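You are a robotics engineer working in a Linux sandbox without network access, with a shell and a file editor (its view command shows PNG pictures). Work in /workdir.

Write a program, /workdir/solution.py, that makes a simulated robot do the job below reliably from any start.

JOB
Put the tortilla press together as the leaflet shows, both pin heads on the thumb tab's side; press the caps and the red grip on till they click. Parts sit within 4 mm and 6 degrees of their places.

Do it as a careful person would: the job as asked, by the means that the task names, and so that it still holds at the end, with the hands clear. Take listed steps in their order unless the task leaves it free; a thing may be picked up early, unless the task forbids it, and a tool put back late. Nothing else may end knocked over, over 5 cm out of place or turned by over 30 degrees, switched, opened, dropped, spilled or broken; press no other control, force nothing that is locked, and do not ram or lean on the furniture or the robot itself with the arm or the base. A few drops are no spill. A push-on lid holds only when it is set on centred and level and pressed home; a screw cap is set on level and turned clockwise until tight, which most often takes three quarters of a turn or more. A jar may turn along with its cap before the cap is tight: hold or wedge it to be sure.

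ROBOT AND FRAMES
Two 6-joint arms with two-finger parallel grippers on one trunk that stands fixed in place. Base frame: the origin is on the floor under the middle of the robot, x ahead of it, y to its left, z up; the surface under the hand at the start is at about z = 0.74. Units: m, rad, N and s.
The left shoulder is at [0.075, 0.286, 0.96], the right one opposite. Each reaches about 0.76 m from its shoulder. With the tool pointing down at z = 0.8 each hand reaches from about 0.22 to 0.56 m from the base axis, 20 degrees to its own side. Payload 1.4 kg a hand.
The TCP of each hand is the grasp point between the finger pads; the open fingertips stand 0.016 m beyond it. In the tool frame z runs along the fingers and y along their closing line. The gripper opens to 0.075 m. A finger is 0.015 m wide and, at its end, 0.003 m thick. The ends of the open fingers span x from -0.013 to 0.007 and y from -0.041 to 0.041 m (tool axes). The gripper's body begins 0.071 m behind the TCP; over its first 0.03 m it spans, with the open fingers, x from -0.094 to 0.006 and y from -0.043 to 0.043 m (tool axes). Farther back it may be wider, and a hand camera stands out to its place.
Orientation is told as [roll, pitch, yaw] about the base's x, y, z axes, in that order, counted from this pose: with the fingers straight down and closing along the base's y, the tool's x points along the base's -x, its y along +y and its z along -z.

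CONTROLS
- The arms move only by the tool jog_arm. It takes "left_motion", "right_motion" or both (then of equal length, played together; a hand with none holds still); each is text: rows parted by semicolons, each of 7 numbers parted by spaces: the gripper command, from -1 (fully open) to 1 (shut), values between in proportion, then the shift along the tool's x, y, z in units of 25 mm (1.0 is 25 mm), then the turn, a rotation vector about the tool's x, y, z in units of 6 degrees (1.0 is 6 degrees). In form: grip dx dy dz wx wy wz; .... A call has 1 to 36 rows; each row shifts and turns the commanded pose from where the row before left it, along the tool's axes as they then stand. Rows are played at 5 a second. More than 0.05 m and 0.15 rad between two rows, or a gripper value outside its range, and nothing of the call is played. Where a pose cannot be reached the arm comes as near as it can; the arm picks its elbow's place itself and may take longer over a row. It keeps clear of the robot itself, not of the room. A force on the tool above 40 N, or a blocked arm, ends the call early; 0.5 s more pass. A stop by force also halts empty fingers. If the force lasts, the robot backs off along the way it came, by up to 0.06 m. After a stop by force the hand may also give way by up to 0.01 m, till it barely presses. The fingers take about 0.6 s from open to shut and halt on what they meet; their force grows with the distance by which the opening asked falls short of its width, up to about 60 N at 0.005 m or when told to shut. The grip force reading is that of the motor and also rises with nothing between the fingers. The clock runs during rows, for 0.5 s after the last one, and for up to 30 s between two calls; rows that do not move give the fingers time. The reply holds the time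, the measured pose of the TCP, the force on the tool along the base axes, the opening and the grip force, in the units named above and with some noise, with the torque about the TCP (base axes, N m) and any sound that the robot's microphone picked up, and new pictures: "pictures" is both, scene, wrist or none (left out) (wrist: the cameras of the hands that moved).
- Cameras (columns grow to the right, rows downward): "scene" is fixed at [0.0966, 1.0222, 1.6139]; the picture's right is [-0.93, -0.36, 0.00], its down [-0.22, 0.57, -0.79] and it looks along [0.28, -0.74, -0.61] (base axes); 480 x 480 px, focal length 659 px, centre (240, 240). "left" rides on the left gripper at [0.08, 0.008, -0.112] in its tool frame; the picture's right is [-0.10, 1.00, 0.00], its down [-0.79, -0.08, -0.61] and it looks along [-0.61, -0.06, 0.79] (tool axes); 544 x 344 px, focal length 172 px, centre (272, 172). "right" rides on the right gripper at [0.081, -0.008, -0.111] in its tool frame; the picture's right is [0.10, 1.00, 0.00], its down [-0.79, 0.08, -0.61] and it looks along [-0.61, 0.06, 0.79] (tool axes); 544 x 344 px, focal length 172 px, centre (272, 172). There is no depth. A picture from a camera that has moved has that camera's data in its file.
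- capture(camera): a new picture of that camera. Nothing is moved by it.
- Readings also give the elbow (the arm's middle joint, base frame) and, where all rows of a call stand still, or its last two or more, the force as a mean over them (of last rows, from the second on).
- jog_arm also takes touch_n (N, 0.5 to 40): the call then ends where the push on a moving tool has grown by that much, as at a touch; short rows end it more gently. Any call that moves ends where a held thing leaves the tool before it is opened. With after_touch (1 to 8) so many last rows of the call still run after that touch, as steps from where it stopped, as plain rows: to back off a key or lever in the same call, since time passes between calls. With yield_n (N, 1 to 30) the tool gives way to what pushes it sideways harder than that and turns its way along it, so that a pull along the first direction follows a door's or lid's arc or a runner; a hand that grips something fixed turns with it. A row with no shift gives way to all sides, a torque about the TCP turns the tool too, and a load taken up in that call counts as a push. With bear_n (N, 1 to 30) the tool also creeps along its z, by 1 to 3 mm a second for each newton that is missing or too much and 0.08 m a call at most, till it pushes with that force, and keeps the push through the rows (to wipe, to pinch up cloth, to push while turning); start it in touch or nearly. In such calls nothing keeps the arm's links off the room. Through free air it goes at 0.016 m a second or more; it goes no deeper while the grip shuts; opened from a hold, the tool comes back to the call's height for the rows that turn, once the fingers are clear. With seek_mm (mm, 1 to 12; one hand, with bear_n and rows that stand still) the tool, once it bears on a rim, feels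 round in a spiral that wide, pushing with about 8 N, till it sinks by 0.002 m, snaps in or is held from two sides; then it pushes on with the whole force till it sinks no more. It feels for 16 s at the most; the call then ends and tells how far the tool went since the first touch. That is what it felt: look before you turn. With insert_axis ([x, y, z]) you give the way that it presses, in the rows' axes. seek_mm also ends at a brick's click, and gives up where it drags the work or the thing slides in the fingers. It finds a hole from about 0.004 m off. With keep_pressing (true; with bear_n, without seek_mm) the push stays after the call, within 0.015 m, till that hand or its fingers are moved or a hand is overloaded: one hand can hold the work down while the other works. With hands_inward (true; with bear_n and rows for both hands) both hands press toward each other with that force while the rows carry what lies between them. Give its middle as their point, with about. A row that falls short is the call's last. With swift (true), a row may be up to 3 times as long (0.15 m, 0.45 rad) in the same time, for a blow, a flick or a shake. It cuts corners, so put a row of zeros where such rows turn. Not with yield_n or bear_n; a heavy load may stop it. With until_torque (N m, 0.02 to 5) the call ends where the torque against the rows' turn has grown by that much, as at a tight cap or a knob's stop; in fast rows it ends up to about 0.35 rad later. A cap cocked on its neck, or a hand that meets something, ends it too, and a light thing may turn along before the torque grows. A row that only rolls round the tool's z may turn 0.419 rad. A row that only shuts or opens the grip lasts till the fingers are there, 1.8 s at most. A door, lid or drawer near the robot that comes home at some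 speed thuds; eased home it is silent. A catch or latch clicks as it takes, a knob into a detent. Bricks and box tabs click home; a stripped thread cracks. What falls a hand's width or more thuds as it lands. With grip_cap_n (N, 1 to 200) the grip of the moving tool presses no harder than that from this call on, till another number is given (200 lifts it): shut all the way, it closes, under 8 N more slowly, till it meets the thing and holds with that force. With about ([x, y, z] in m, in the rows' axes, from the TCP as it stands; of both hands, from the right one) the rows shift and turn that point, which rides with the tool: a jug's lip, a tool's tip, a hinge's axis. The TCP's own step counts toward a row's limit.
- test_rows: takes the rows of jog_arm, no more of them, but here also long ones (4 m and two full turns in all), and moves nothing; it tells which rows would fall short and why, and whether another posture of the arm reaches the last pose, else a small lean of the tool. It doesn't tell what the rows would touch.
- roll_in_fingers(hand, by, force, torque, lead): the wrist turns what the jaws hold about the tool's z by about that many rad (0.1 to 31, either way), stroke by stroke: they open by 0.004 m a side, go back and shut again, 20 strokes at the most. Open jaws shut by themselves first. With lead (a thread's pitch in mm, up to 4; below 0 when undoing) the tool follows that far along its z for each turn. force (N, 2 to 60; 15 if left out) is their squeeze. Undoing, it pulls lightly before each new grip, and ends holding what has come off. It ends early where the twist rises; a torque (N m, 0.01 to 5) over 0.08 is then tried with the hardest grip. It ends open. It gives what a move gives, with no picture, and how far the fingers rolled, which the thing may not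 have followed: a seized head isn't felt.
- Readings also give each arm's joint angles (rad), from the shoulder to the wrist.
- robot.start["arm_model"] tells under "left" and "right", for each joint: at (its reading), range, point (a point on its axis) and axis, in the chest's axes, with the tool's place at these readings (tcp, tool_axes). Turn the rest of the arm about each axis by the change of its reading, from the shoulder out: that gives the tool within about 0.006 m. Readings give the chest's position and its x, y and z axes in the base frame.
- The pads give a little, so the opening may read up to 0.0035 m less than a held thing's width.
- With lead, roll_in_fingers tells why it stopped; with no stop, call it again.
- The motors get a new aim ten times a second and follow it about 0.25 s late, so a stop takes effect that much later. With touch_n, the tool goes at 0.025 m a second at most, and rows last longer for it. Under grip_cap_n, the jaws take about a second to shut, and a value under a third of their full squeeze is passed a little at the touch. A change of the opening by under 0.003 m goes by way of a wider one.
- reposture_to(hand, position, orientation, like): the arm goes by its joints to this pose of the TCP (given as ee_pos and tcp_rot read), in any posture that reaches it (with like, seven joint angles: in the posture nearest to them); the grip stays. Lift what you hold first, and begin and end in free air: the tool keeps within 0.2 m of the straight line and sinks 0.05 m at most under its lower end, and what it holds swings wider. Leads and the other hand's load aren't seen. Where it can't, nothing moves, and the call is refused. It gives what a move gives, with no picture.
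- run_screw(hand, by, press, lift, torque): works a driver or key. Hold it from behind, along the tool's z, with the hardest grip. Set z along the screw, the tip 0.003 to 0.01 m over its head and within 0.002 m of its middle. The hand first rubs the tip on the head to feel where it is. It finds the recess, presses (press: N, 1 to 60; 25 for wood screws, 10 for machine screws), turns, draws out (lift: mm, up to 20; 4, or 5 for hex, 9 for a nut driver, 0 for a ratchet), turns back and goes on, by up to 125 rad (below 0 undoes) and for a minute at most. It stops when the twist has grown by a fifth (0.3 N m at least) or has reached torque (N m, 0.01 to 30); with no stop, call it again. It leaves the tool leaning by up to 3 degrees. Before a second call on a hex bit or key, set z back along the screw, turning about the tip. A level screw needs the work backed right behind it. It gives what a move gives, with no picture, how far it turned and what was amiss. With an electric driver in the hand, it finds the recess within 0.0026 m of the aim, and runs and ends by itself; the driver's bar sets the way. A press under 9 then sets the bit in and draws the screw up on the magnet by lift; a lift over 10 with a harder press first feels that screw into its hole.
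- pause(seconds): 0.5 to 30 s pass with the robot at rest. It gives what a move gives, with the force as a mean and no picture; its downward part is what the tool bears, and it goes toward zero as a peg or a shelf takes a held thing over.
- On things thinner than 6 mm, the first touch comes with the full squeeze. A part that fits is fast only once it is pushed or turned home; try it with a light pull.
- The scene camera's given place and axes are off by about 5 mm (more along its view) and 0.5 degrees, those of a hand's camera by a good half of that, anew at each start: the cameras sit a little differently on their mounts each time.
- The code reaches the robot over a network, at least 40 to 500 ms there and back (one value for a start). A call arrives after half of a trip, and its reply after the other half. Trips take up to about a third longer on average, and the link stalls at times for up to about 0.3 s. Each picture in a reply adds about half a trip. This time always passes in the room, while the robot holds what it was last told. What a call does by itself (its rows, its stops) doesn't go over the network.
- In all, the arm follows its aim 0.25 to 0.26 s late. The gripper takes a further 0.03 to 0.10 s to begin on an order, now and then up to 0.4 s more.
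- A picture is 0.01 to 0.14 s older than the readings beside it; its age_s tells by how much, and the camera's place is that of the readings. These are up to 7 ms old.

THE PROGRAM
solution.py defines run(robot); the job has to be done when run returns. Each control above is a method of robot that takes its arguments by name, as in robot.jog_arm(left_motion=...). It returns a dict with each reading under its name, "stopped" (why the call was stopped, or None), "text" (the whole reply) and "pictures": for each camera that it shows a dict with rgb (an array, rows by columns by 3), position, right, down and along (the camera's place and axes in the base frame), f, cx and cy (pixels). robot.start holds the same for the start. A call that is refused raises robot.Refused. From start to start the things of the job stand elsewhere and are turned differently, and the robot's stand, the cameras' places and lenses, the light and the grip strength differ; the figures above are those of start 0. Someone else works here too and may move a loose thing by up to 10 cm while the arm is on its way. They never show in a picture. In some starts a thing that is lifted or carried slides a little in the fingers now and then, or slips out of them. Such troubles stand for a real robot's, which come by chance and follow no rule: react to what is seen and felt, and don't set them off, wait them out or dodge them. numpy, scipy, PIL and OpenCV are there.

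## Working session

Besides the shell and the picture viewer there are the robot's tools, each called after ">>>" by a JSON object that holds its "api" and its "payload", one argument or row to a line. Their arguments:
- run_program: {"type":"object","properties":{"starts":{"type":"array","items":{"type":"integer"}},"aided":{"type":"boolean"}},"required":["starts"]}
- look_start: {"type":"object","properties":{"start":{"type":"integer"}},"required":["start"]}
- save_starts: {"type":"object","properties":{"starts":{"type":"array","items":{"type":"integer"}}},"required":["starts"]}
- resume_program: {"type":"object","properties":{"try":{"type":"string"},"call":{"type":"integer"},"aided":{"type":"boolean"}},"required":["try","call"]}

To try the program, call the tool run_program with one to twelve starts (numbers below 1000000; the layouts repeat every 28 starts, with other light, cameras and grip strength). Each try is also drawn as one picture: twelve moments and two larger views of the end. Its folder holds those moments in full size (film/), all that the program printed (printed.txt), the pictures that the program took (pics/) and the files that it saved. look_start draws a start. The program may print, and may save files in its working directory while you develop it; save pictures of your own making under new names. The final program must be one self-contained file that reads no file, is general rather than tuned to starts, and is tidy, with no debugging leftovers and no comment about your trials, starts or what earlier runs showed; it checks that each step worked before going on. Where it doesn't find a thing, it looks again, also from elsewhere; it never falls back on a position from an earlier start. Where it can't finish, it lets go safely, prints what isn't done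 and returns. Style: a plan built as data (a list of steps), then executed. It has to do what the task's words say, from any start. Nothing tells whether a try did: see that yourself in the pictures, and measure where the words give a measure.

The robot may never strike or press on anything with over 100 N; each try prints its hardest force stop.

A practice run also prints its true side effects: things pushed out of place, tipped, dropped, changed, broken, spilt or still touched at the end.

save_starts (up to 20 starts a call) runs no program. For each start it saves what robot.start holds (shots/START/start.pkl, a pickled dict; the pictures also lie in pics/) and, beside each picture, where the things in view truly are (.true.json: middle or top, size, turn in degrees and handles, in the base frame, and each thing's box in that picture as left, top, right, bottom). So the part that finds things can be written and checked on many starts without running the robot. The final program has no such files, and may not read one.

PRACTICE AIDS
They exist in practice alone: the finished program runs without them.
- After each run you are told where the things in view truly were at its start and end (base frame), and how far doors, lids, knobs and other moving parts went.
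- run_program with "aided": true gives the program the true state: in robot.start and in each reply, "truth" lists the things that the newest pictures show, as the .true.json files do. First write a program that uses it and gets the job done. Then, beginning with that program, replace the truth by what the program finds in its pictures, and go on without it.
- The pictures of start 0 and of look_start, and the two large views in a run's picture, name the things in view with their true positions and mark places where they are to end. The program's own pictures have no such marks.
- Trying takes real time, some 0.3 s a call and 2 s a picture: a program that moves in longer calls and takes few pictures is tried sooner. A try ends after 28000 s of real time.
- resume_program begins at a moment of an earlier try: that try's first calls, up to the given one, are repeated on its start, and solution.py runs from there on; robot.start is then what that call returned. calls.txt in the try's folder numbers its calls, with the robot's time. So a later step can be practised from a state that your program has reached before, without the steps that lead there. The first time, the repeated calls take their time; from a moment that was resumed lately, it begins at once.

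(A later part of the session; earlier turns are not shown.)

```bash
cd /workdir; cat src/p2_vision.py
```

```text
# ---------------------------------------------------------------- pictures

class Picture:
    """One camera picture with the edge and colour maps that the fits read."""

    def __init__(self, camera, data):
        self.camera, self.rgb, self.f = camera, data["rgb"], data["f"]
        self.centre = np.array([data["cx"], data["cy"]]) - 0.5
        self.size = np.array(self.rgb.shape[1::-1])
        axes = Rotation.from_matrix(np.c_[data["right"], data["down"], data["along"]]).as_matrix()
        self.given_pose = pose(data["position"], axes)
        self.smooth = cv2.GaussianBlur(self.rgb.astype(np.float32), (0, 0), 0.5)
        self.maps = {}

    def project(self, points):
        return points[..., :2] / np.maximum(points[..., 2:], 1e-3) * self.f + self.centre

    def shows(self, points):
        at = self.project(points)
        return (points[..., 2] > 0.02) & (at > 3).all(-1) & (at < self.size - 4).all(-1)

    def cell(self, at):
        """Row and column of the pixels nearest to these places."""
        at = np.clip(np.rint(at).astype(int), 0, self.size - 1)
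        return at[..., 1], at[..., 0]

    def edgelets(self, points, spans):
        """Place, normal and length in the picture of short edge pieces given in the camera's frame."""
        at = self.project(points)
        run = self.project(points + spans) - at
        length = norm(run) + 1e-9
        return at, np.c_[-run[:, 1], run[:, 0]] / length[:, None], np.minimum(length, 5)

    def edge_map(self, spread):
        """For each of twelve directions, how near (within `spread` pixels) an edge of it lies."""
        if not self.maps.get(0):
            log = cv2.GaussianBlur(np.log(self.smooth + 20), (0, 0), 0.7)
            gx, gy = cv2.Sobel(log, -1, 1, 0, scale=1 / 8), cv2.Sobel(log, -1, 0, 1, scale=1 / 8)
            a, b = (gx * gx - gy * gy).mean(2), 2 * (gx * gy).mean(2)
            angle, steep = 0.5 * np.arctan2(b, a), np.sqrt(np.hypot(a, b))
            X, Y = np.meshgrid(*(np.arange(n, dtype=np.float32) for n in self.size))
            near = {k: cv2.remap(steep, X + k * np.cos(angle), Y + k * np.sin(angle), cv2.INTER_LINEAR) for k in (-2, -1, 1, 2)}
            peak = (steep - np.minimum(near[2], near[-2])).clip(0) * (steep >= np.maximum(near[1], near[-1]))
            edge = peak ** 2 / (peak ** 2 + 0.012 ** 2)
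            self.maps[0] = [(edge * np.exp(-(np.sin(angle - k * np.pi / 12) / 0.27) ** 2)).astype(np.float32) for k in range(12)]
        if spread not in self.maps:
            disc = cv2.getStructuringElement(cv2.MORPH_ELLIPSE, (2 * spread + 1,) * 2)
            self.maps[spread] = np.array([cv2.GaussianBlur(cv2.dilate(m, disc), (0, 0), 0.8 * spread) for m in self.maps[0]])
        return self.maps[spread]

    def edge_score(self, at, normals, spread):
        direction = np.rint(np.arctan2(normals[:, 1], normals[:, 0]) * 12 / np.pi).astype(int) % 12
        return self.edge_map(spread)[(direction, *self.cell(at))].mean(-1)

    def colour_map(self, colour):
        if colour not in self.maps:
            pixels = self.smooth[::4, ::4].reshape(-1, 3) + 1
            pale = pixels[(pixels.min(1) > 0.55 * pixels.max(1)) & (pixels.sum(1) > np.median(pixels.sum(1)))]
            white = np.median(pale, 0) if len(pale) > 50 else np.full(3, 190.0)
            r, g, b = np.moveaxis((self.smooth + 2) / white, 2, 0)
            yellow = cv2.GaussianBlur((2 * g - r - b) / (r + g + b + 0.3), (0, 0), 0.8).clip(0, 0.25)
            around = cv2.medianBlur((1000 * yellow).astype(np.uint8), 51).clip(25, 70) / 1000
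            self.maps.update(red=(g < 0.55 * r) & (b > 0.7 * g) & (r > 0.25), black=(r < 0.42) & (g < 0.42) & (b > 0.65 * r),
                             brass=cv2.dilate((yellow - around - 0.015) / 0.04, np.ones((3, 3))).clip(0, 1))
        return self.maps[colour]

    def nearest_edges(self, at, normals, tolerance):
        """How far along its normal each place lies from the likeliest edge, and how clear that edge is."""
        s = np.arange(-3 * tolerance - 1.5, 3 * tolerance + 1.6, 0.5)
        profile = 0
        for k in (-1, 0, 1):
            q = (at + k * normals[:, ::-1] * [1, -1])[:, None] + normals[:, None] * s[:, None]
            profile = profile + cv2.remap(self.smooth, q.astype(np.float32), None, cv2.INTER_CUBIC,
                                          borderMode=cv2.BORDER_REPLICATE) / 3
        steep = np.sqrt((((profile[:, 2:] - profile[:, :-2]) / (profile.mean(1, keepdims=True) + 20)) ** 2).mean(2))
        a, b, c = steep[:, :-2], steep[:, 1:-1], steep[:, 2:]
        is_peak = (b > a) & (b >= c)
        offset = np.where(is_peak, s[2:-2] + 0.25 * (a - c) / np.minimum(a - 2 * b + c, -1e-9), 0)
        clear = is_peak * b ** 2 / (b ** 2 + 0.02 ** 2)
        merit = clear * (b / steep.max(1, keepdims=True).clip(1e-6)) ** 0.7 * np.exp(-0.5 * (offset / (1.5 * tolerance)) ** 2)
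        best = np.arange(len(at)), merit.argmax(1)
        return offset[best], clear[best]

    def motion(self, A, points):
        """How the pictures of a thing's points move with a twist of the thing; A is its pose in the camera."""
        seen = apply(A, points)
        rate = np.zeros((len(points), 2, 3))
        rate[:, 0, 0] = rate[:, 1, 1] = 1
        rate[:, :, 2] = -seen[:, :2] / seen[:, 2:]
        rate = (rate * (self.f / seen[:, 2])[:, None, None]) @ A[:3, :3]
        return np.concatenate([rate, np.cross(points[:, None], rate)], 2)

    def edge_equations(self, A, points, spans, tolerance):
        """Normal equations for the twist that lays a thing's edges on the picture's, and the share that matches."""
        seen = apply(A, points)
        at, normals, length = self.edgelets(seen, spans @ A[:3, :3].T)
        blur = np.hypot(0.75, 0.35 * MM * self.f / seen[:, 2].clip(0.04))
        offset, clear = self.nearest_edges(at, normals, tolerance * np.median(blur) / 0.8)
        J = np.einsum("ni,nij->nj", normals, self.motion(A, points))
        weight = 0.3 * length * clear / blur ** 2 / (1 + (offset / (blur * tolerance)) ** 2) ** 2
        match = np.average(clear * np.exp(-0.5 * (offset / blur) ** 2), weights=length)
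        return J.T @ (J * weight[:, None]), J.T @ (weight * offset), match


def nominal_mount(hand):
    vector = {"left": [-0.4965, -0.5476, 1.602], "right": [-0.5334, -0.484, 1.4157]}[hand]
    return pose([0.08, 0.008 * SIDE[hand], -0.1113], turn(vector))


def true_mount(picture, gap):
    """The camera's pose in the tool's frame, from the outline of the fingers; None if it does not show."""
    points, spans = [], []
    for outline in (FINGER_BACK, FINGER_FRONT):
        for side in (-1, 1):
            P = finger_points(outline, side, gap)
            for a, b in zip(P, P[1:]):
                points += [a + (b - a) * t for t in (0.1, 0.3, 0.5, 0.7, 0.9)]
                spans += [(b - a) / 5] * 5
    points, spans, nominal = np.array(points), np.array(spans), inv(nominal_mount(picture.camera))
    at, normals, _ = picture.edgelets(apply(nominal, points), spans @ nominal[:3, :3].T)
    grid = np.stack(np.meshgrid(*[np.arange(-8, 9) * MM] * 3), -1).reshape(-1, 3)
    score = picture.edge_score(at + np.einsum("nij,gj->gni", picture.motion(nominal, points)[:, :, :3], grid), normals, 1)
    x = np.r_[grid[np.argmax(score - (norm(grid) / 0.03) ** 2)], 0, 0, 0]
    prior = np.diag(1 / np.array([3 * MM] * 3 + [0.2 * DEG] * 3) ** 2)
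    for tolerance in (1.5, 1, 1, 1):
        H, b, match = picture.edge_equations(nominal @ twist(x), points, spans, tolerance)
        x += np.linalg.solve(H + prior, b - prior @ x)
    return inv(nominal @ twist(x)) if match > 0.7 else None


# ---------------------------------------------------------------- what is known of the world

def spread_of(x, y, z, roll, pitch, yaw):
    """The root of a pose's covariance, from deviations in mm and degrees."""
    return np.diag([x * MM, y * MM, z * MM, roll * DEG, pitch * DEG, yaw * DEG])


def fading(A, B):
    """The share of a hand's own pose error that stays the same from one pose to another."""
    way = twist_of(inv(A) @ B)
    return np.exp(-(norm(way[:3]) / 0.35) ** 2 - (norm(way[3:]) / 1.2) ** 2)


class Frame:
    """A pose, given in its parent's frame, with six places in the filter's state for its error."""

    def __init__(self, index, shape=None):
        self.slot, self.shape = slice(6 * index, 6 * index + 6), shape
        self.local, self.parent, self.known, self.freedom = np.eye(4), None, False, np.zeros((6, 6))


class World:
    """A Kalman filter over the poses of the things, the hands and the joints' offsets."""

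    FIT_SPREAD = spread_of(0.15, 0.15, 0.15, 0.1, 0.1, 0.1)
    HAND_SPREAD = spread_of(4, 4, 4, 0.9, 0.9, 0.9)
    GOOD_MATCH = 0.45

    def __init__(self, things):
        names = [*HANDS, *(hand + " joints" for hand in HANDS), *things]
        self.frames = {name: Frame(i, SHAPES[things[name]] if name in things else None) for i, name in enumerate(names)}
        self.things = list(things)
        self.x, self.P = np.zeros(6 * len(names)), np.zeros((6 * len(names),) * 2)
        self.mount = {hand: nominal_mount(hand) for hand in HANDS}
        self.joint_map, self.gripper, self.last_seen, self.usual = {}, {}, {}, {}
        self.rng = np.random.default_rng(0)
        for hand in HANDS:
            self.loosen(hand, self.HAND_SPREAD)
            self.loosen(hand + " joints", np.diag([0.7, 2, 3, 3.5, 1.5, 1.7]) * DEG)

    def loosen(self, name, spread):
        slot = self.frames[name].slot
        self.P[slot, slot] += spread @ spread.T

    def put(self, name, T, spread, parent=None):
        """Sets a thing's pose (given in the room) anew; the spread also tells how it may move there later."""
        frame = self.frames[name]
        frame.local, frame.parent, frame.known = inv(self.pose(parent)) @ T if parent else T, parent, True
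        self.x[frame.slot] = self.P[frame.slot] = self.P[:, frame.slot] = 0
        frame.freedom = spread
        self.loosen(name, spread)

    def knows(self, name):
        frame = self.frames[name]
        return frame.known and (frame.parent not in self.things or self.knows(frame.parent))

    def middle(self, name):
        return apply(self.pose(name), self.frames[name].shape.middle)

    def hand_moved(self, hand, reading, joint_map, gap):
        self.frames[hand].local, self.joint_map[hand], self.gripper[hand] = reading, joint_map, hand_solids(gap)
        self.last_seen.setdefault(hand, reading)

    def _catch_up(self):
        """The part of a hand's error that joint offsets do not explain fades with the way that it has gone."""
        for hand in HANDS:
            frame, before = self.frames[hand], self.last_seen[hand]
            keep, play = fading(before, frame.local), min(1.0, norm(before[:3, 3] - frame.local[:3, 3]) / 0.001)
            self.x[frame.slot] *= keep
            self.P[frame.slot] *= keep
            self.P[:, frame.slot] *= keep
            self.loosen(hand, self.HAND_SPREAD * np.sqrt(1 - keep ** 2 + 0.15 * play ** 2))
            self.last_seen[hand] = frame.local

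    def error(self, name):
        frame = self.frames[name]
        if name not in HANDS:
            return self.x[frame.slot]
        offsets = self.x[self.frames[name + " joints"].slot]
        return self.x[frame.slot] * fading(self.last_seen[name], frame.local) + self.joint_map[name] @ offsets

    def pose(self, name, within=None):
        frame = self.frames[name]
        T = frame.local @ twist(self.error(name))
        T = self.pose(frame.parent) @ T if frame.parent else T
        return inv(self.pose(within)) @ T if within else T

    def camera(self, hand):
        return self.pose(hand) @ self.mount[hand]

    def sway(self, name):
        """How a frame's pose moves with the state, as a twist in the room's axes."""
        frame, A = self.frames[name], adjoint(self.pose(name))
        J = self.sway(frame.parent) if frame.parent else np.zeros((6, len(self.x)))
        J[:, frame.slot] += A
        if name in HANDS:
            J[:, self.frames[name + " joints"].slot] += A @ self.joint_map[name]
        return J

    def relative_sway(self, name, other):
        return adjoint(inv(self.pose(name))) @ (self.sway(name) - self.sway(other))

    def solids(self):
        hands = [(hand, self.gripper[hand]) for hand in HANDS]
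        return hands + [(name, self.frames[name].shape.solids) for name in self.things if self.knows(name)]

    def in_view(self, picture, name):
        """The edge points of a thing that nothing known hides from the camera."""
        shape, camera, T = self.frames[name].shape, self.camera(picture.camera), self.pose(name)
        i = shape.edges_facing(apply(inv(T), camera[:3, 3]))
        i = i[picture.shows(apply(inv(camera) @ T, shape.points[i]))]
        for other, solids in self.solids():
            into = inv(self.pose(other))
            i = i[~hidden_by(solids, apply(into, camera[:3, 3]), apply(into @ T, shape.points[i]))]
        return shape.points[i], shape.spans[i]

    def _views(self, picture, names):
        """For each thing of which enough is in view: its edge points, their spans and their length in pixels."""
        views = {}
        for name in names:
            points, spans = self.in_view(picture, name)
            A = inv(self.camera(picture.camera)) @ self.pose(name)
            length = picture.edgelets(apply(A, points), spans @ A[:3, :3].T)[2]
            if length.sum() > 20:
                views[name] = points, spans, length
        return views

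    def _rough_fit(self, picture, names, prior_state):
        """Searches the few directions of the state that move the edges most, from coarse to fine."""
        views = self._views(picture, names)
        if not views:
            return
        values, vectors = np.linalg.eigh(self.P)
        root = vectors * np.sqrt(values.clip(0))
        share = min(1.0, 220 / sum(len(points) for points, _, _ in views.values()))
        parts = []
        for name, (points, spans, length) in views.items():
            i = self.rng.choice(len(points), max(6, int(share * len(points))), p=length / length.sum())
            A = inv(self.camera(picture.camera)) @ self.pose(name)
            parts.append((*picture.edgelets(apply(A, points[i]), spans[i] @ A[:3, :3].T)[:2],
                          picture.motion(A, points[i]) @ self.relative_sway(name, picture.camera)))
        at, normals, motion = map(np.concatenate, zip(*parts))
        _, size, modes = np.linalg.svd((motion @ root).reshape(2 * len(at), -1) / np.sqrt(len(at)), full_matrices=False)
        if size[0] < 0.8:
            return
        size, modes = size[:8].clip(1e-3), root @ modes[:8].T
        at, motion = at + motion @ (prior_state - self.x), (motion @ modes).reshape(2 * len(at), -1)
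        tries = self.rng.normal(size=(3000 if size[0] > 4 else 600, len(size))) * 1.2
        for spread in [s for s in (8, 8, 5, 5, 3, 3, 2, 2, 1, 1, 1) if s <= max(1, 0.6 * size[0])]:
            score = picture.edge_score(at + (tries @ motion.T).reshape(len(tries), -1, 2), normals, spread)
            best = tries[np.argsort(0.004 * (tries ** 2).sum(1) - score)[:50]]
            a, b, c = best[self.rng.integers(0, 50, (3, 800))]
            tries = np.r_[best, a + 0.5 * (b - c) + self.rng.normal(size=a.shape) * np.minimum(0.4 * spread / size, 0.3)]
        self.x = prior_state + modes @ best[0]

    def _fine_fit(self, pictures, names, prior_state, tolerances):
        """The iterated Kalman update; gives the matching share of each thing's edges in each picture, and the covariance."""
        views, matches, gain = [], {}, self.P
        for k, tolerance in enumerate(tolerances):
            if k in (0, 2):
                views = [(picture, *view) for picture in pictures for view in self._views(picture, names[picture]).items()]
            information, pull, matches = np.zeros_like(self.P), np.zeros_like(self.x), {}
            for picture, name, (points, spans, _) in views:
                A = inv(self.camera(picture.camera)) @ self.pose(name)
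                H, b, matches[picture, name] = picture.edge_equations(A, points, spans, tolerance)
                J = self.relative_sway(name, picture.camera)
                soften = J.T @ np.linalg.inv(np.eye(6) + H @ self.FIT_SPREAD ** 2)
                information += soften @ H @ J
                pull += soften @ b
            gain = np.linalg.solve(np.eye(len(self.x)) + self.P @ information, self.P)
            self.x = prior_state + gain @ (pull + information @ (self.x - prior_state))
        return matches, (gain + gain.T) / 2

    def _fit_one(self, picture, names):
        """Updates the state from those of the things that match a picture; gives the match of each in view."""
        prior_state, result = self.x.copy(), {}
        while names:
            for _ in range(2):
                self._rough_fit(picture, names, prior_state)
            matches, P = self._fine_fit([picture], {picture: names}, prior_state, (2, 1.4, 1, 1))
            result.update(matches)
            if matches and min(matches.values()) >= self.GOOD_MATCH:
                self.P = P
                break
            self.x = prior_state.copy()
            names = [key[1] for key in matches if key != min(matches, key=matches.get)]
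        return result

    def fit(self, pictures, names):
        """Fits things to pictures that were taken together, one after the other and then all at once."""
        self._catch_up()
        prior_state, prior_spread, result = self.x.copy(), self.P.copy(), {}
        for picture in pictures:
            result.update(self._fit_one(picture, [name for name in names if self.knows(name)]))
        if len(pictures) > 1:
            good = {picture: [name for name in names if result.get((picture, name), 0) >= self.GOOD_MATCH] for picture in pictures}
            self.P = prior_spread
            matches, self.P = self._fine_fit(pictures, good, prior_state, (1.2, 1))
            result.update(matches)
        return result

    def company(self, wanted):
        """These things, the parts that are on them, and the loose things that lie near those of them that are loose."""
        loose = [name for name in self.things if self.frames[name].parent is None and name != "base"]
        return [name for name in self.things if name in wanted or self.frames[name].parent in wanted or name in loose
                and any(norm(self.middle(name) - self.middle(other)) < 0.13 for other in wanted if other in loose)]

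    def observe(self, pictures, wanted):
        """Fits things, if need be on the guess that they have moved; gives the best match of each."""
        self._catch_up()
        before, best = (self.x.copy(), self.P.copy()), None
        for doubt in (0, 1.5, 4):
            self.x, self.P = before[0].copy(), before[1].copy()
            for name in wanted:
                self.loosen(name, doubt * self.frames[name].freedom)
            matches = {(picture, name): match * min(1, self.colour_share(picture, name) / 0.3)
                       for (picture, name), match in self.fit(pictures, self.company(wanted)).items() if name in wanted}
            merit = sum(match for match in matches.values() if match >= self.GOOD_MATCH)
            if best is None or merit > best[0] + 0.06:
                best = merit, matches, self.x, self.P
            if all(match > min(self.usual.get((picture.camera, name), 0.8) - 0.04, 0.8) for (picture, name), match in best[1].items()):
                break
            if doubt and all(match >= self.frames[name].shape.sure for (_, name), match in best[1].items()):
                break
        _, matches, self.x, self.P = best
        self.usual.update({(picture.camera, name): match for (picture, name), match in matches.items()})
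        return {name: max(matches.get((picture, name), 0) for picture in pictures) for name in wanted}

    def _is_free(self, name, middles):
        """For places of a thing's middle, whether no other thing of its kind is known to lie there."""
        shape, free = self.frames[name].shape, np.ones(len(middles), bool)
        for other in self.things:
            if other != name and self.knows(other) and self.frames[other].shape is shape:
                free &= norm(middles[:, None] - apply(self.pose(other), shape.probes)).min(1) > 0.016
        return free

    def _candidates(self, picture, name, height, yaws, radius):
        """The poses lying level below the camera whose edges and colour match the picture best."""
        shape, camera = self.frames[name].shape, self.camera(picture.camera)
        into, tile, found = inv(camera), 0.1, []
        for corner in np.stack(np.meshgrid(*[np.arange(-4, 5) * tile] * 2), -1).reshape(-1, 2):
            middle = np.r_[camera[:2, 3] + corner, height]
            if norm(corner - [0.1, 0]) > radius:
                continue
            steps = np.arange(-tile / 2, tile / 2, 3 * MM if shape.colour else 4 * MM)
            grid = np.stack(np.meshgrid(steps, steps, [0.0]), -1).reshape(-1, 3)
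            grid = grid[picture.shows(apply(into, middle + grid))]
            for hand in HANDS:
                back = inv(self.pose(hand))
                grid = grid[~hidden_by(self.gripper[hand], apply(back, camera[:3, 3]), apply(back, middle + grid))]
            for yaw in yaws:
                T = shift(*middle) @ spin(z=yaw)
                A, offsets, bonus = into @ T, grid, 0
                if shape.colour:
                    probes = apply(A, shape.probes) + (grid @ into[:3, :3].T)[:, None]
                    bonus = picture.colour_map(shape.colour)[picture.cell(picture.project(probes))].mean(1)
                    likely = (bonus > 0.4) & self._is_free(name, grid + apply(T, shape.middle))
                    offsets, bonus = grid[likely], bonus[likely]
                if len(offsets) == 0:
                    continue
                eye = inv(A)[:3, 3]
                i = self.rng.permutation(shape.edges_facing(eye))[:200]
                i = i[~hidden_by(shape.solids, eye, shape.points[i])]
                points = apply(A, shape.points[i])
                normals = picture.edgelets(points, shape.spans[i] @ A[:3, :3].T)[1]
                at = picture.project(points + (offsets @ into[:3, :3].T)[:, None])
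                score = picture.edge_score(at, normals, 2) + 0.5 * bonus
                found.append((score.max(), shift(*offsets[score.argmax()]) @ T))
        return [T for _, T in sorted(found, key=lambda item: -item[0])]

    def colour_share(self, picture, name):
        shape, A = self.frames[name].shape, inv(self.camera(picture.camera)) @ self.pose(name)
        if not shape.colour:
            return 1.0
        return picture.colour_map(shape.colour)[picture.cell(picture.project(apply(A, shape.probes)))].mean()

    def _put_as_seen(self, picture, name, T, spread):
        """Sets a thing's pose so that its place in the picture is known, but not its place in the room."""
        self.put(name, T, spread + spread_of(60, 60, 0, 0, 0, 15))
        motion = picture.motion(inv(self.camera(picture.camera)) @ T, self.frames[name].shape.points[::7]).reshape(-1, 6)
        J = self.relative_sway(name, picture.camera)
        information = J.T @ (motion.T @ motion / len(motion) / 2 ** 2) @ J
        self.P = np.linalg.solve(np.eye(len(self.x)) + self.P @ information, self.P)

    def find(self, picture, name, height, yaws, radius, spread):
        """Searches a picture for a thing whose place is not known; tells whether it was found."""
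        self._catch_up()
        frame, before, tried, results = self.frames[name], (self.x.copy(), self.P.copy()), [], []
        for T in self._candidates(picture, name, height, yaws, radius):
            if any(norm(twist_of(inv(T) @ other) * [1, 1, 1, 0, 0, 0.05]) < 0.02 for other in tried):
                continue
            tried.append(T)
            self._put_as_seen(picture, name, T, spread)
            match, T_fitted = self.fit([picture], [name]).get((picture, name), 0), self.pose(name)
            whole = len(self.in_view(picture, name)[0]) / len(frame.shape.edges_facing(
                apply(inv(T_fitted), self.camera(picture.camera)[:3, 3])))
            match *= min(1, whole / 0.5) * min(1, self.colour_share(picture, name) / 0.7)
            results.append((match * self._is_free(name, apply(T_fitted, [frame.shape.middle]))[0], T, self.x, self.P))
            self.x, self.P = before[0].copy(), before[1].copy()
            if len(tried) == 5:
                break
        match, *state = max(results, key=lambda result: result[0], default=[0])
        frame.known, frame.freedom = match > frame.shape.sure, spread
        if frame.known:
            frame.local, self.x, self.P = state
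            self.loosen(name, 0.5 * spread)
        return frame.known
```

```bash
cd /workdir; cat src/p3_arm.py
```

```text
# ---------------------------------------------------------------- arms

class Arm:
    """One arm: its kinematics, its newest readings and the joint angles that it was last told."""

    JOINTS = [0, 1, 3, 4, 5, 6]
    PLAY = np.array([4.5, 20, 12, 9.5, 11, 9.5]) * 0.001  # how far friction holds each joint behind its aim
    STIFFNESS = np.array([80, 80, 80, 16, 11, 10.0])  # N m per rad

    def __init__(self, start, hand):
        model, chest = start["arm_model"][hand], np.array(start["chest position"])
        self.zero, limits, points, axes = (np.array(model[key])[self.JOINTS] for key in ("at", "range", "point", "axis"))
        self.hand, self.points, self.axes = hand, points + chest, axes / norm(axes)[:, None]
        self.low, self.high = limits[:, 0] + [0.1, 0.1, 0.35, 0.06, 0.1, 0.06], limits[:, 1] - 0.06
        self.tool = pose(model["tcp"] + chest, Rotation.from_matrix(np.transpose(model["tool_axes"])).as_matrix())
        self.read(start)
        self.tool_in_camera = inv(Picture(hand, start["pictures"][hand]).given_pose) @ self.reading
        self.aim, self.lead, self.grip = self.q.copy(), np.zeros(6), -1.0
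        self.weight, self.weight_point = 0.0, np.zeros(3)

    def read(self, reply):
        value = {key[len(self.hand) + 1:]: reply[key] for key in reply if key.startswith(self.hand + "_")}
        self.reading = shift(*value["ee_pos"]) @ tool_turn(*value["tcp_rot"])
        self.q, self.gap = np.array(value["joint angles"])[self.JOINTS], value["finger_gap"]
        self.force = np.array(value["ft_force"])

    def forward(self, q):
        """The tool's pose, and its twist (in its own axes) for a turn of each joint."""
        T, screws = np.eye(4), []
        for point, axis, R in zip(self.points, self.axes, turn(self.axes * (q - self.zero)[:, None])):
            direction = T[:3, :3] @ axis
            screws.append(np.r_[np.cross(apply(T, point), direction), direction])
            T = T @ pose(point - R @ point, R)
        T = T @ self.tool
        return T, adjoint(inv(T)) @ np.transpose(screws)

    def inverse(self, goal, q=None):
        """The joint angles for a pose, or None where it is out of reach."""
        q, weight = self.zero if q is None else q, np.array([1, 1, 1, 0.2, 0.2, 0.2])
        for _ in range(40):
            T, J = self.forward(q)
            error, J = twist_of(inv(T) @ goal) * weight, J * weight[:, None]
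            if norm(error) < 0.02 * MM:
                return q
            step = J.T @ np.linalg.solve(J @ J.T + 2e-5 * np.eye(6), error)
            q = np.clip(q + step * min(1, 0.4 / np.abs(step).max()), self.low, self.high)
        return None

    def give(self, force, point):
        """How far the aims must lead the joints for a force (in the room's axes) at a point of the tool."""
        T, J = self.forward(self.q)
        force = T[:3, :3].T @ force
        return J.T @ np.r_[force, np.cross(point, force)] / self.STIFFNESS

    def aims_along(self, path, push=0.0, share=1.0):
        """Aims that make the joints follow a path: where one turns back, its aim crosses the friction's play.

        They stay so near to the path that a hand that is held up presses with little more than `push` N.
        """
        aims, first, borne = [], self.lead, self.give(self.weight * UP, self.weight_point)
        room = 1.8 * self.PLAY + 0.006 + push * norm(self.forward(self.q)[1][:3].T) / self.STIFFNESS + 0.4 * np.abs(borne)
        for before, q in zip([self.q, *path], path):
            self.lead = (self.lead + (q - before) / 0.0008).clip(-1, 1)
            aims.append(q + (self.aim - self.q + share * (self.lead - first) * self.PLAY).clip(borne - room, borne + room))
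        return aims

    def in_short_steps(self, aims):
        """The aims, with more put between those that lie too far apart for one row."""
        short = []
        for a, b in zip([self.aim, *aims], aims):
            way = twist_of(inv(self.forward(a)[0]) @ self.forward(b)[0])
            count = int(max(norm(way[:3]) / 0.042, norm(way[3:]) / 0.13)) + 1
            short += [a + (b - a) * (k + 1) / count for k in range(count)]
        return short

    def rows(self, aims):
        poses = [self.forward(q)[0] for q in (self.aim, *aims)]
        steps = [twist_of(inv(a) @ b) / np.repeat([25 * MM, 6 * DEG], 3) for a, b in zip(poses, poses[1:])]
        return ";".join(" ".join("%.4f" % v for v in (self.grip, *step)) for step in steps)


class Rig:
    """The robot and what it knows: moves to true poses, grips and looks."""

    SAFE_HEIGHT = TABLE + 0.14

    def __init__(self, robot, things):
        self.robot, self.world, self.clicks = robot, World(things), 0
        self.arms = {hand: Arm(robot.start, hand) for hand in HANDS}
        self.held, self.mounts = {}, {hand: [] for hand in HANDS}
        self.take(robot.start)
        for hand in HANDS:
            self.calibrate(Picture(hand, robot.start["pictures"][hand]))

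    def take(self, reply):
        for hand, arm in self.arms.items():
            arm.read(reply)
            self.moved(hand)
        self.listen(reply)
        return reply

    def listen(self, reply):
        self.clicks += any("heard" in line and ("snap" in line or "click" in line) for line in reply["text"].splitlines())

    def moved(self, hand):
        arm = self.arms[hand]
        self.world.hand_moved(hand, arm.reading, arm.forward(arm.q)[1], arm.gap)

    # ---- seeing

    def calibrate(self, picture):
        mount = true_mount(picture, self.arms[picture.camera].gap)
        if mount is not None:
            nominal = nominal_mount(picture.camera)
            self.mounts[picture.camera].append(twist_of(inv(nominal) @ mount))
            self.world.mount[picture.camera] = nominal @ twist(np.median(self.mounts[picture.camera], 0))

    def picture(self, hand):
        reply = self.robot.capture(camera=hand)
        self.listen(reply)
        picture = Picture(hand, reply["pictures"][hand])
        self.arms[hand].reading = picture.given_pose @ self.arms[hand].tool_in_camera
        self.moved(hand)
        return picture

    def look(self, hands, *names):
        """Takes a picture with each of the hands; each of the things has to show in one of them."""
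        for name, match in self.world.observe([self.picture(hand) for hand in hands], names).items():
            if match < max(World.GOOD_MATCH, self.world.frames[name].shape.sure - 0.1):
                raise NotSeen(name)

    # ---- moving

    def joints_for(self, hand, goal, q=None):
        """The joint angles at which the hand is expected to be truly at a pose, or None."""
        arm, world = self.arms[hand], self.world
        offsets = world.x[world.frames[hand + " joints"].slot]
        here = arm.forward(arm.q + offsets)[0]
        rest = twist_of(inv(here) @ world.pose(hand)) * fading(here, goal)
        q = arm.inverse(goal @ inv(twist(rest)), q if q is None else q + offsets)
        return q if q is None else q - offsets

    def reposture(self, hand, goal):
        """A move by the joints through free air, after which the robot's aim is known exactly."""
        arm, q = self.arms[hand], self.joints_for(hand, goal)
        if q is None:
            raise Trouble(f"the {hand} hand does not reach there")
        T = arm.forward(q)[0]
        orientation = Rotation.from_matrix((T @ inv(FINGERS_DOWN))[:3, :3]).as_euler("xyz")
        lead = ((q - arm.q) / 0.05).clip(-1, 1)
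        self.take(self.robot.reposture_to(hand=hand, position=T[:3, 3].tolist(), orientation=orientation.tolist(),
                                          like=np.insert(q, 2, 0).tolist()))
        arm.aim, arm.lead = q, lead
        self.play(hand, [q] * 2)

    def play(self, hand, aims):
        """Sends aims to the robot as rows, and checks that they were played and that nothing was lost."""
        arm = self.arms[hand]
        aims = arm.in_short_steps(aims)
        for k in range(0, len(aims), 36):
            reply = self.take(self.robot.jog_arm(**{hand + "_motion": arm.rows(aims[k:k + 36])}, pictures="none"))
            arm.aim, cut_short = aims[k:k + 36][-1], reply["stopped"] or "out of reach" in reply["text"]
            if cut_short:
                arm.aim, arm.lead = (arm.q, np.zeros(6)) if reply["stopped"] else (arm.q + arm.lead * arm.PLAY, arm.lead)
            for holder, (name, width) in self.held.items():
                if self.arms[holder].gap < width - 4 * MM:
                    raise Slipped(holder, name)
            if cut_short:
                raise Trouble(f"the {hand} hand was held back on its way")

    def ease(self, hand, aim, shares=(0.5, 0.85, 1, 1)):
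        start = self.arms[hand].aim
        self.play(hand, [start + (aim - start) * share for share in shares])

    def line(self, hand, start, goal, q, step):
        """Joint angles along a straight way between two true poses, beginning near q."""
        way, path = twist_of(inv(start) @ goal), []
        count = int(max(norm(way[:3]) / (step * MM), norm(way[3:]) / min(0.09, 6 * step * MM))) + 1
        for k in range(count):
            q = self.joints_for(hand, between(start, goal, (k + 1) / count), q)
            if q is None:
                raise Trouble(f"the {hand} hand does not reach there")
            path.append(q)
        return path

    def glide(self, hand, goal, step=12, push=0.0):
        """A straight move to a true pose, by `step` mm a row."""
        arm = self.arms[hand]
        path = self.line(hand, self.world.pose(hand), goal, arm.q, step)
        self.play(hand, arm.aims_along(path + path[-1:], push))

    def above(self, hand, T):
        """The pose over this one at the safe height, or as near to that as the hand reaches."""
        for rise in np.arange(self.SAFE_HEIGHT - T[2, 3], 0, -0.01):
            if self.joints_for(hand, shift(z=rise) @ T) is not None:
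                return shift(z=rise) @ T
        return T

    def travel(self, hand, goal):
        """A long move: straight up, across by the joints, straight down."""
        arm, here, step = self.arms[hand], self.world.pose(hand), 18 if hand in self.held else 26
        first, last = self.above(hand, here), self.above(hand, goal)
        path, end = self.line(hand, here, first, arm.q, step), self.joints_for(hand, last)
        if end is None:
            raise Trouble(f"the {hand} hand does not reach there")
        start = path[-1]
        floor = min(arm.forward(q)[0][2, 3] for q in (start, end))
        count = int(max(norm(last[:3, 3] - first[:3, 3]) / (step * MM), np.abs(end - start).max() / 0.09)) + 1
        for k in range(1, count + 1):
            q = start + (end - start) * k / count
            T = arm.forward(q)[0]
            raised = arm.inverse(shift(z=max(0, floor - T[2, 3])) @ T, q)
            path.append(q if raised is None else raised)
        path += self.line(hand, last, goal, end, 15)
        self.play(hand, arm.aims_along(path + path[-1:]))

    def miss(self, hand, goal, point=(0, 0, 0)):
        """How far (mm) a point of the tool is from where it should be; a degree counts as 0.7 mm."""
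        T = self.world.pose(hand)
        return norm(np.r_[apply(T, point) - apply(goal, point), 0.04 * turn_of(T[:3, :3] @ goal[:3, :3].T)]) / MM

    def nudge(self, hand, goal, push=0.0, gain=0.9):
        """One short step toward a pose."""
        arm = self.arms[hand]
        before, q = arm.q, self.joints_for(hand, goal, arm.q)
        if q is None:
            raise Trouble(f"the {hand} hand does not reach there")
        self.ease(hand, arm.aims_along([before + gain * (q - before)], push, 0.7)[0])
        arm.lead = arm.lead * np.where(np.abs(arm.q - before) < 0.0015, 0.8, 1)

    def trim(self, hand, goal, tolerance, point=(0, 0, 0)):
        """Nudges the hand until it rests at a pose."""
        for k in range(12):
            if self.miss(hand, goal, point) < tolerance * (1 + 0.05 * k):
                break
            self.nudge(hand, goal)

    def steer(self, hand, goal, look, tolerance, point=(0, 0, 0), step=8, rounds=4):
        """Moves and looks in turn until the hand is seen at goal(); gives the miss that is left (mm)."""
        if self.miss(hand, goal()) > 6:
            self.glide(hand, goal(), step)
            look()
        for k in range(rounds):
            self.trim(hand, goal(), 0.8 * tolerance, point)
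            look()
            if self.miss(hand, goal(), point) < tolerance * (1.1 + 0.15 * k):
                break
        return self.miss(hand, goal(), point)

    def lean(self, hand, force, point):
        """Makes the hand push harder by a force (in the room's axes) at a point of the tool."""
        arm = self.arms[hand]
        self.ease(hand, arm.aim + arm.give(force, point), (0.25, 0.5, 0.75, 1, 1))

    def relax(self, hand):
        """Takes all push off the hand, where it stands."""
        arm = self.arms[hand]
        self.ease(hand, arm.q, (0.2, 0.4, 0.6, 0.8, 1, 1))
        arm.lead, arm.weight = np.zeros(6), 0.0

    def open_to(self, hand, gap):
        """Sets the fingers' opening (mm); zero shuts them."""
        arm = self.arms[hand]
        arm.grip = 1 - 2 * gap / 75
        self.play(hand, [arm.aim] * 4)
```

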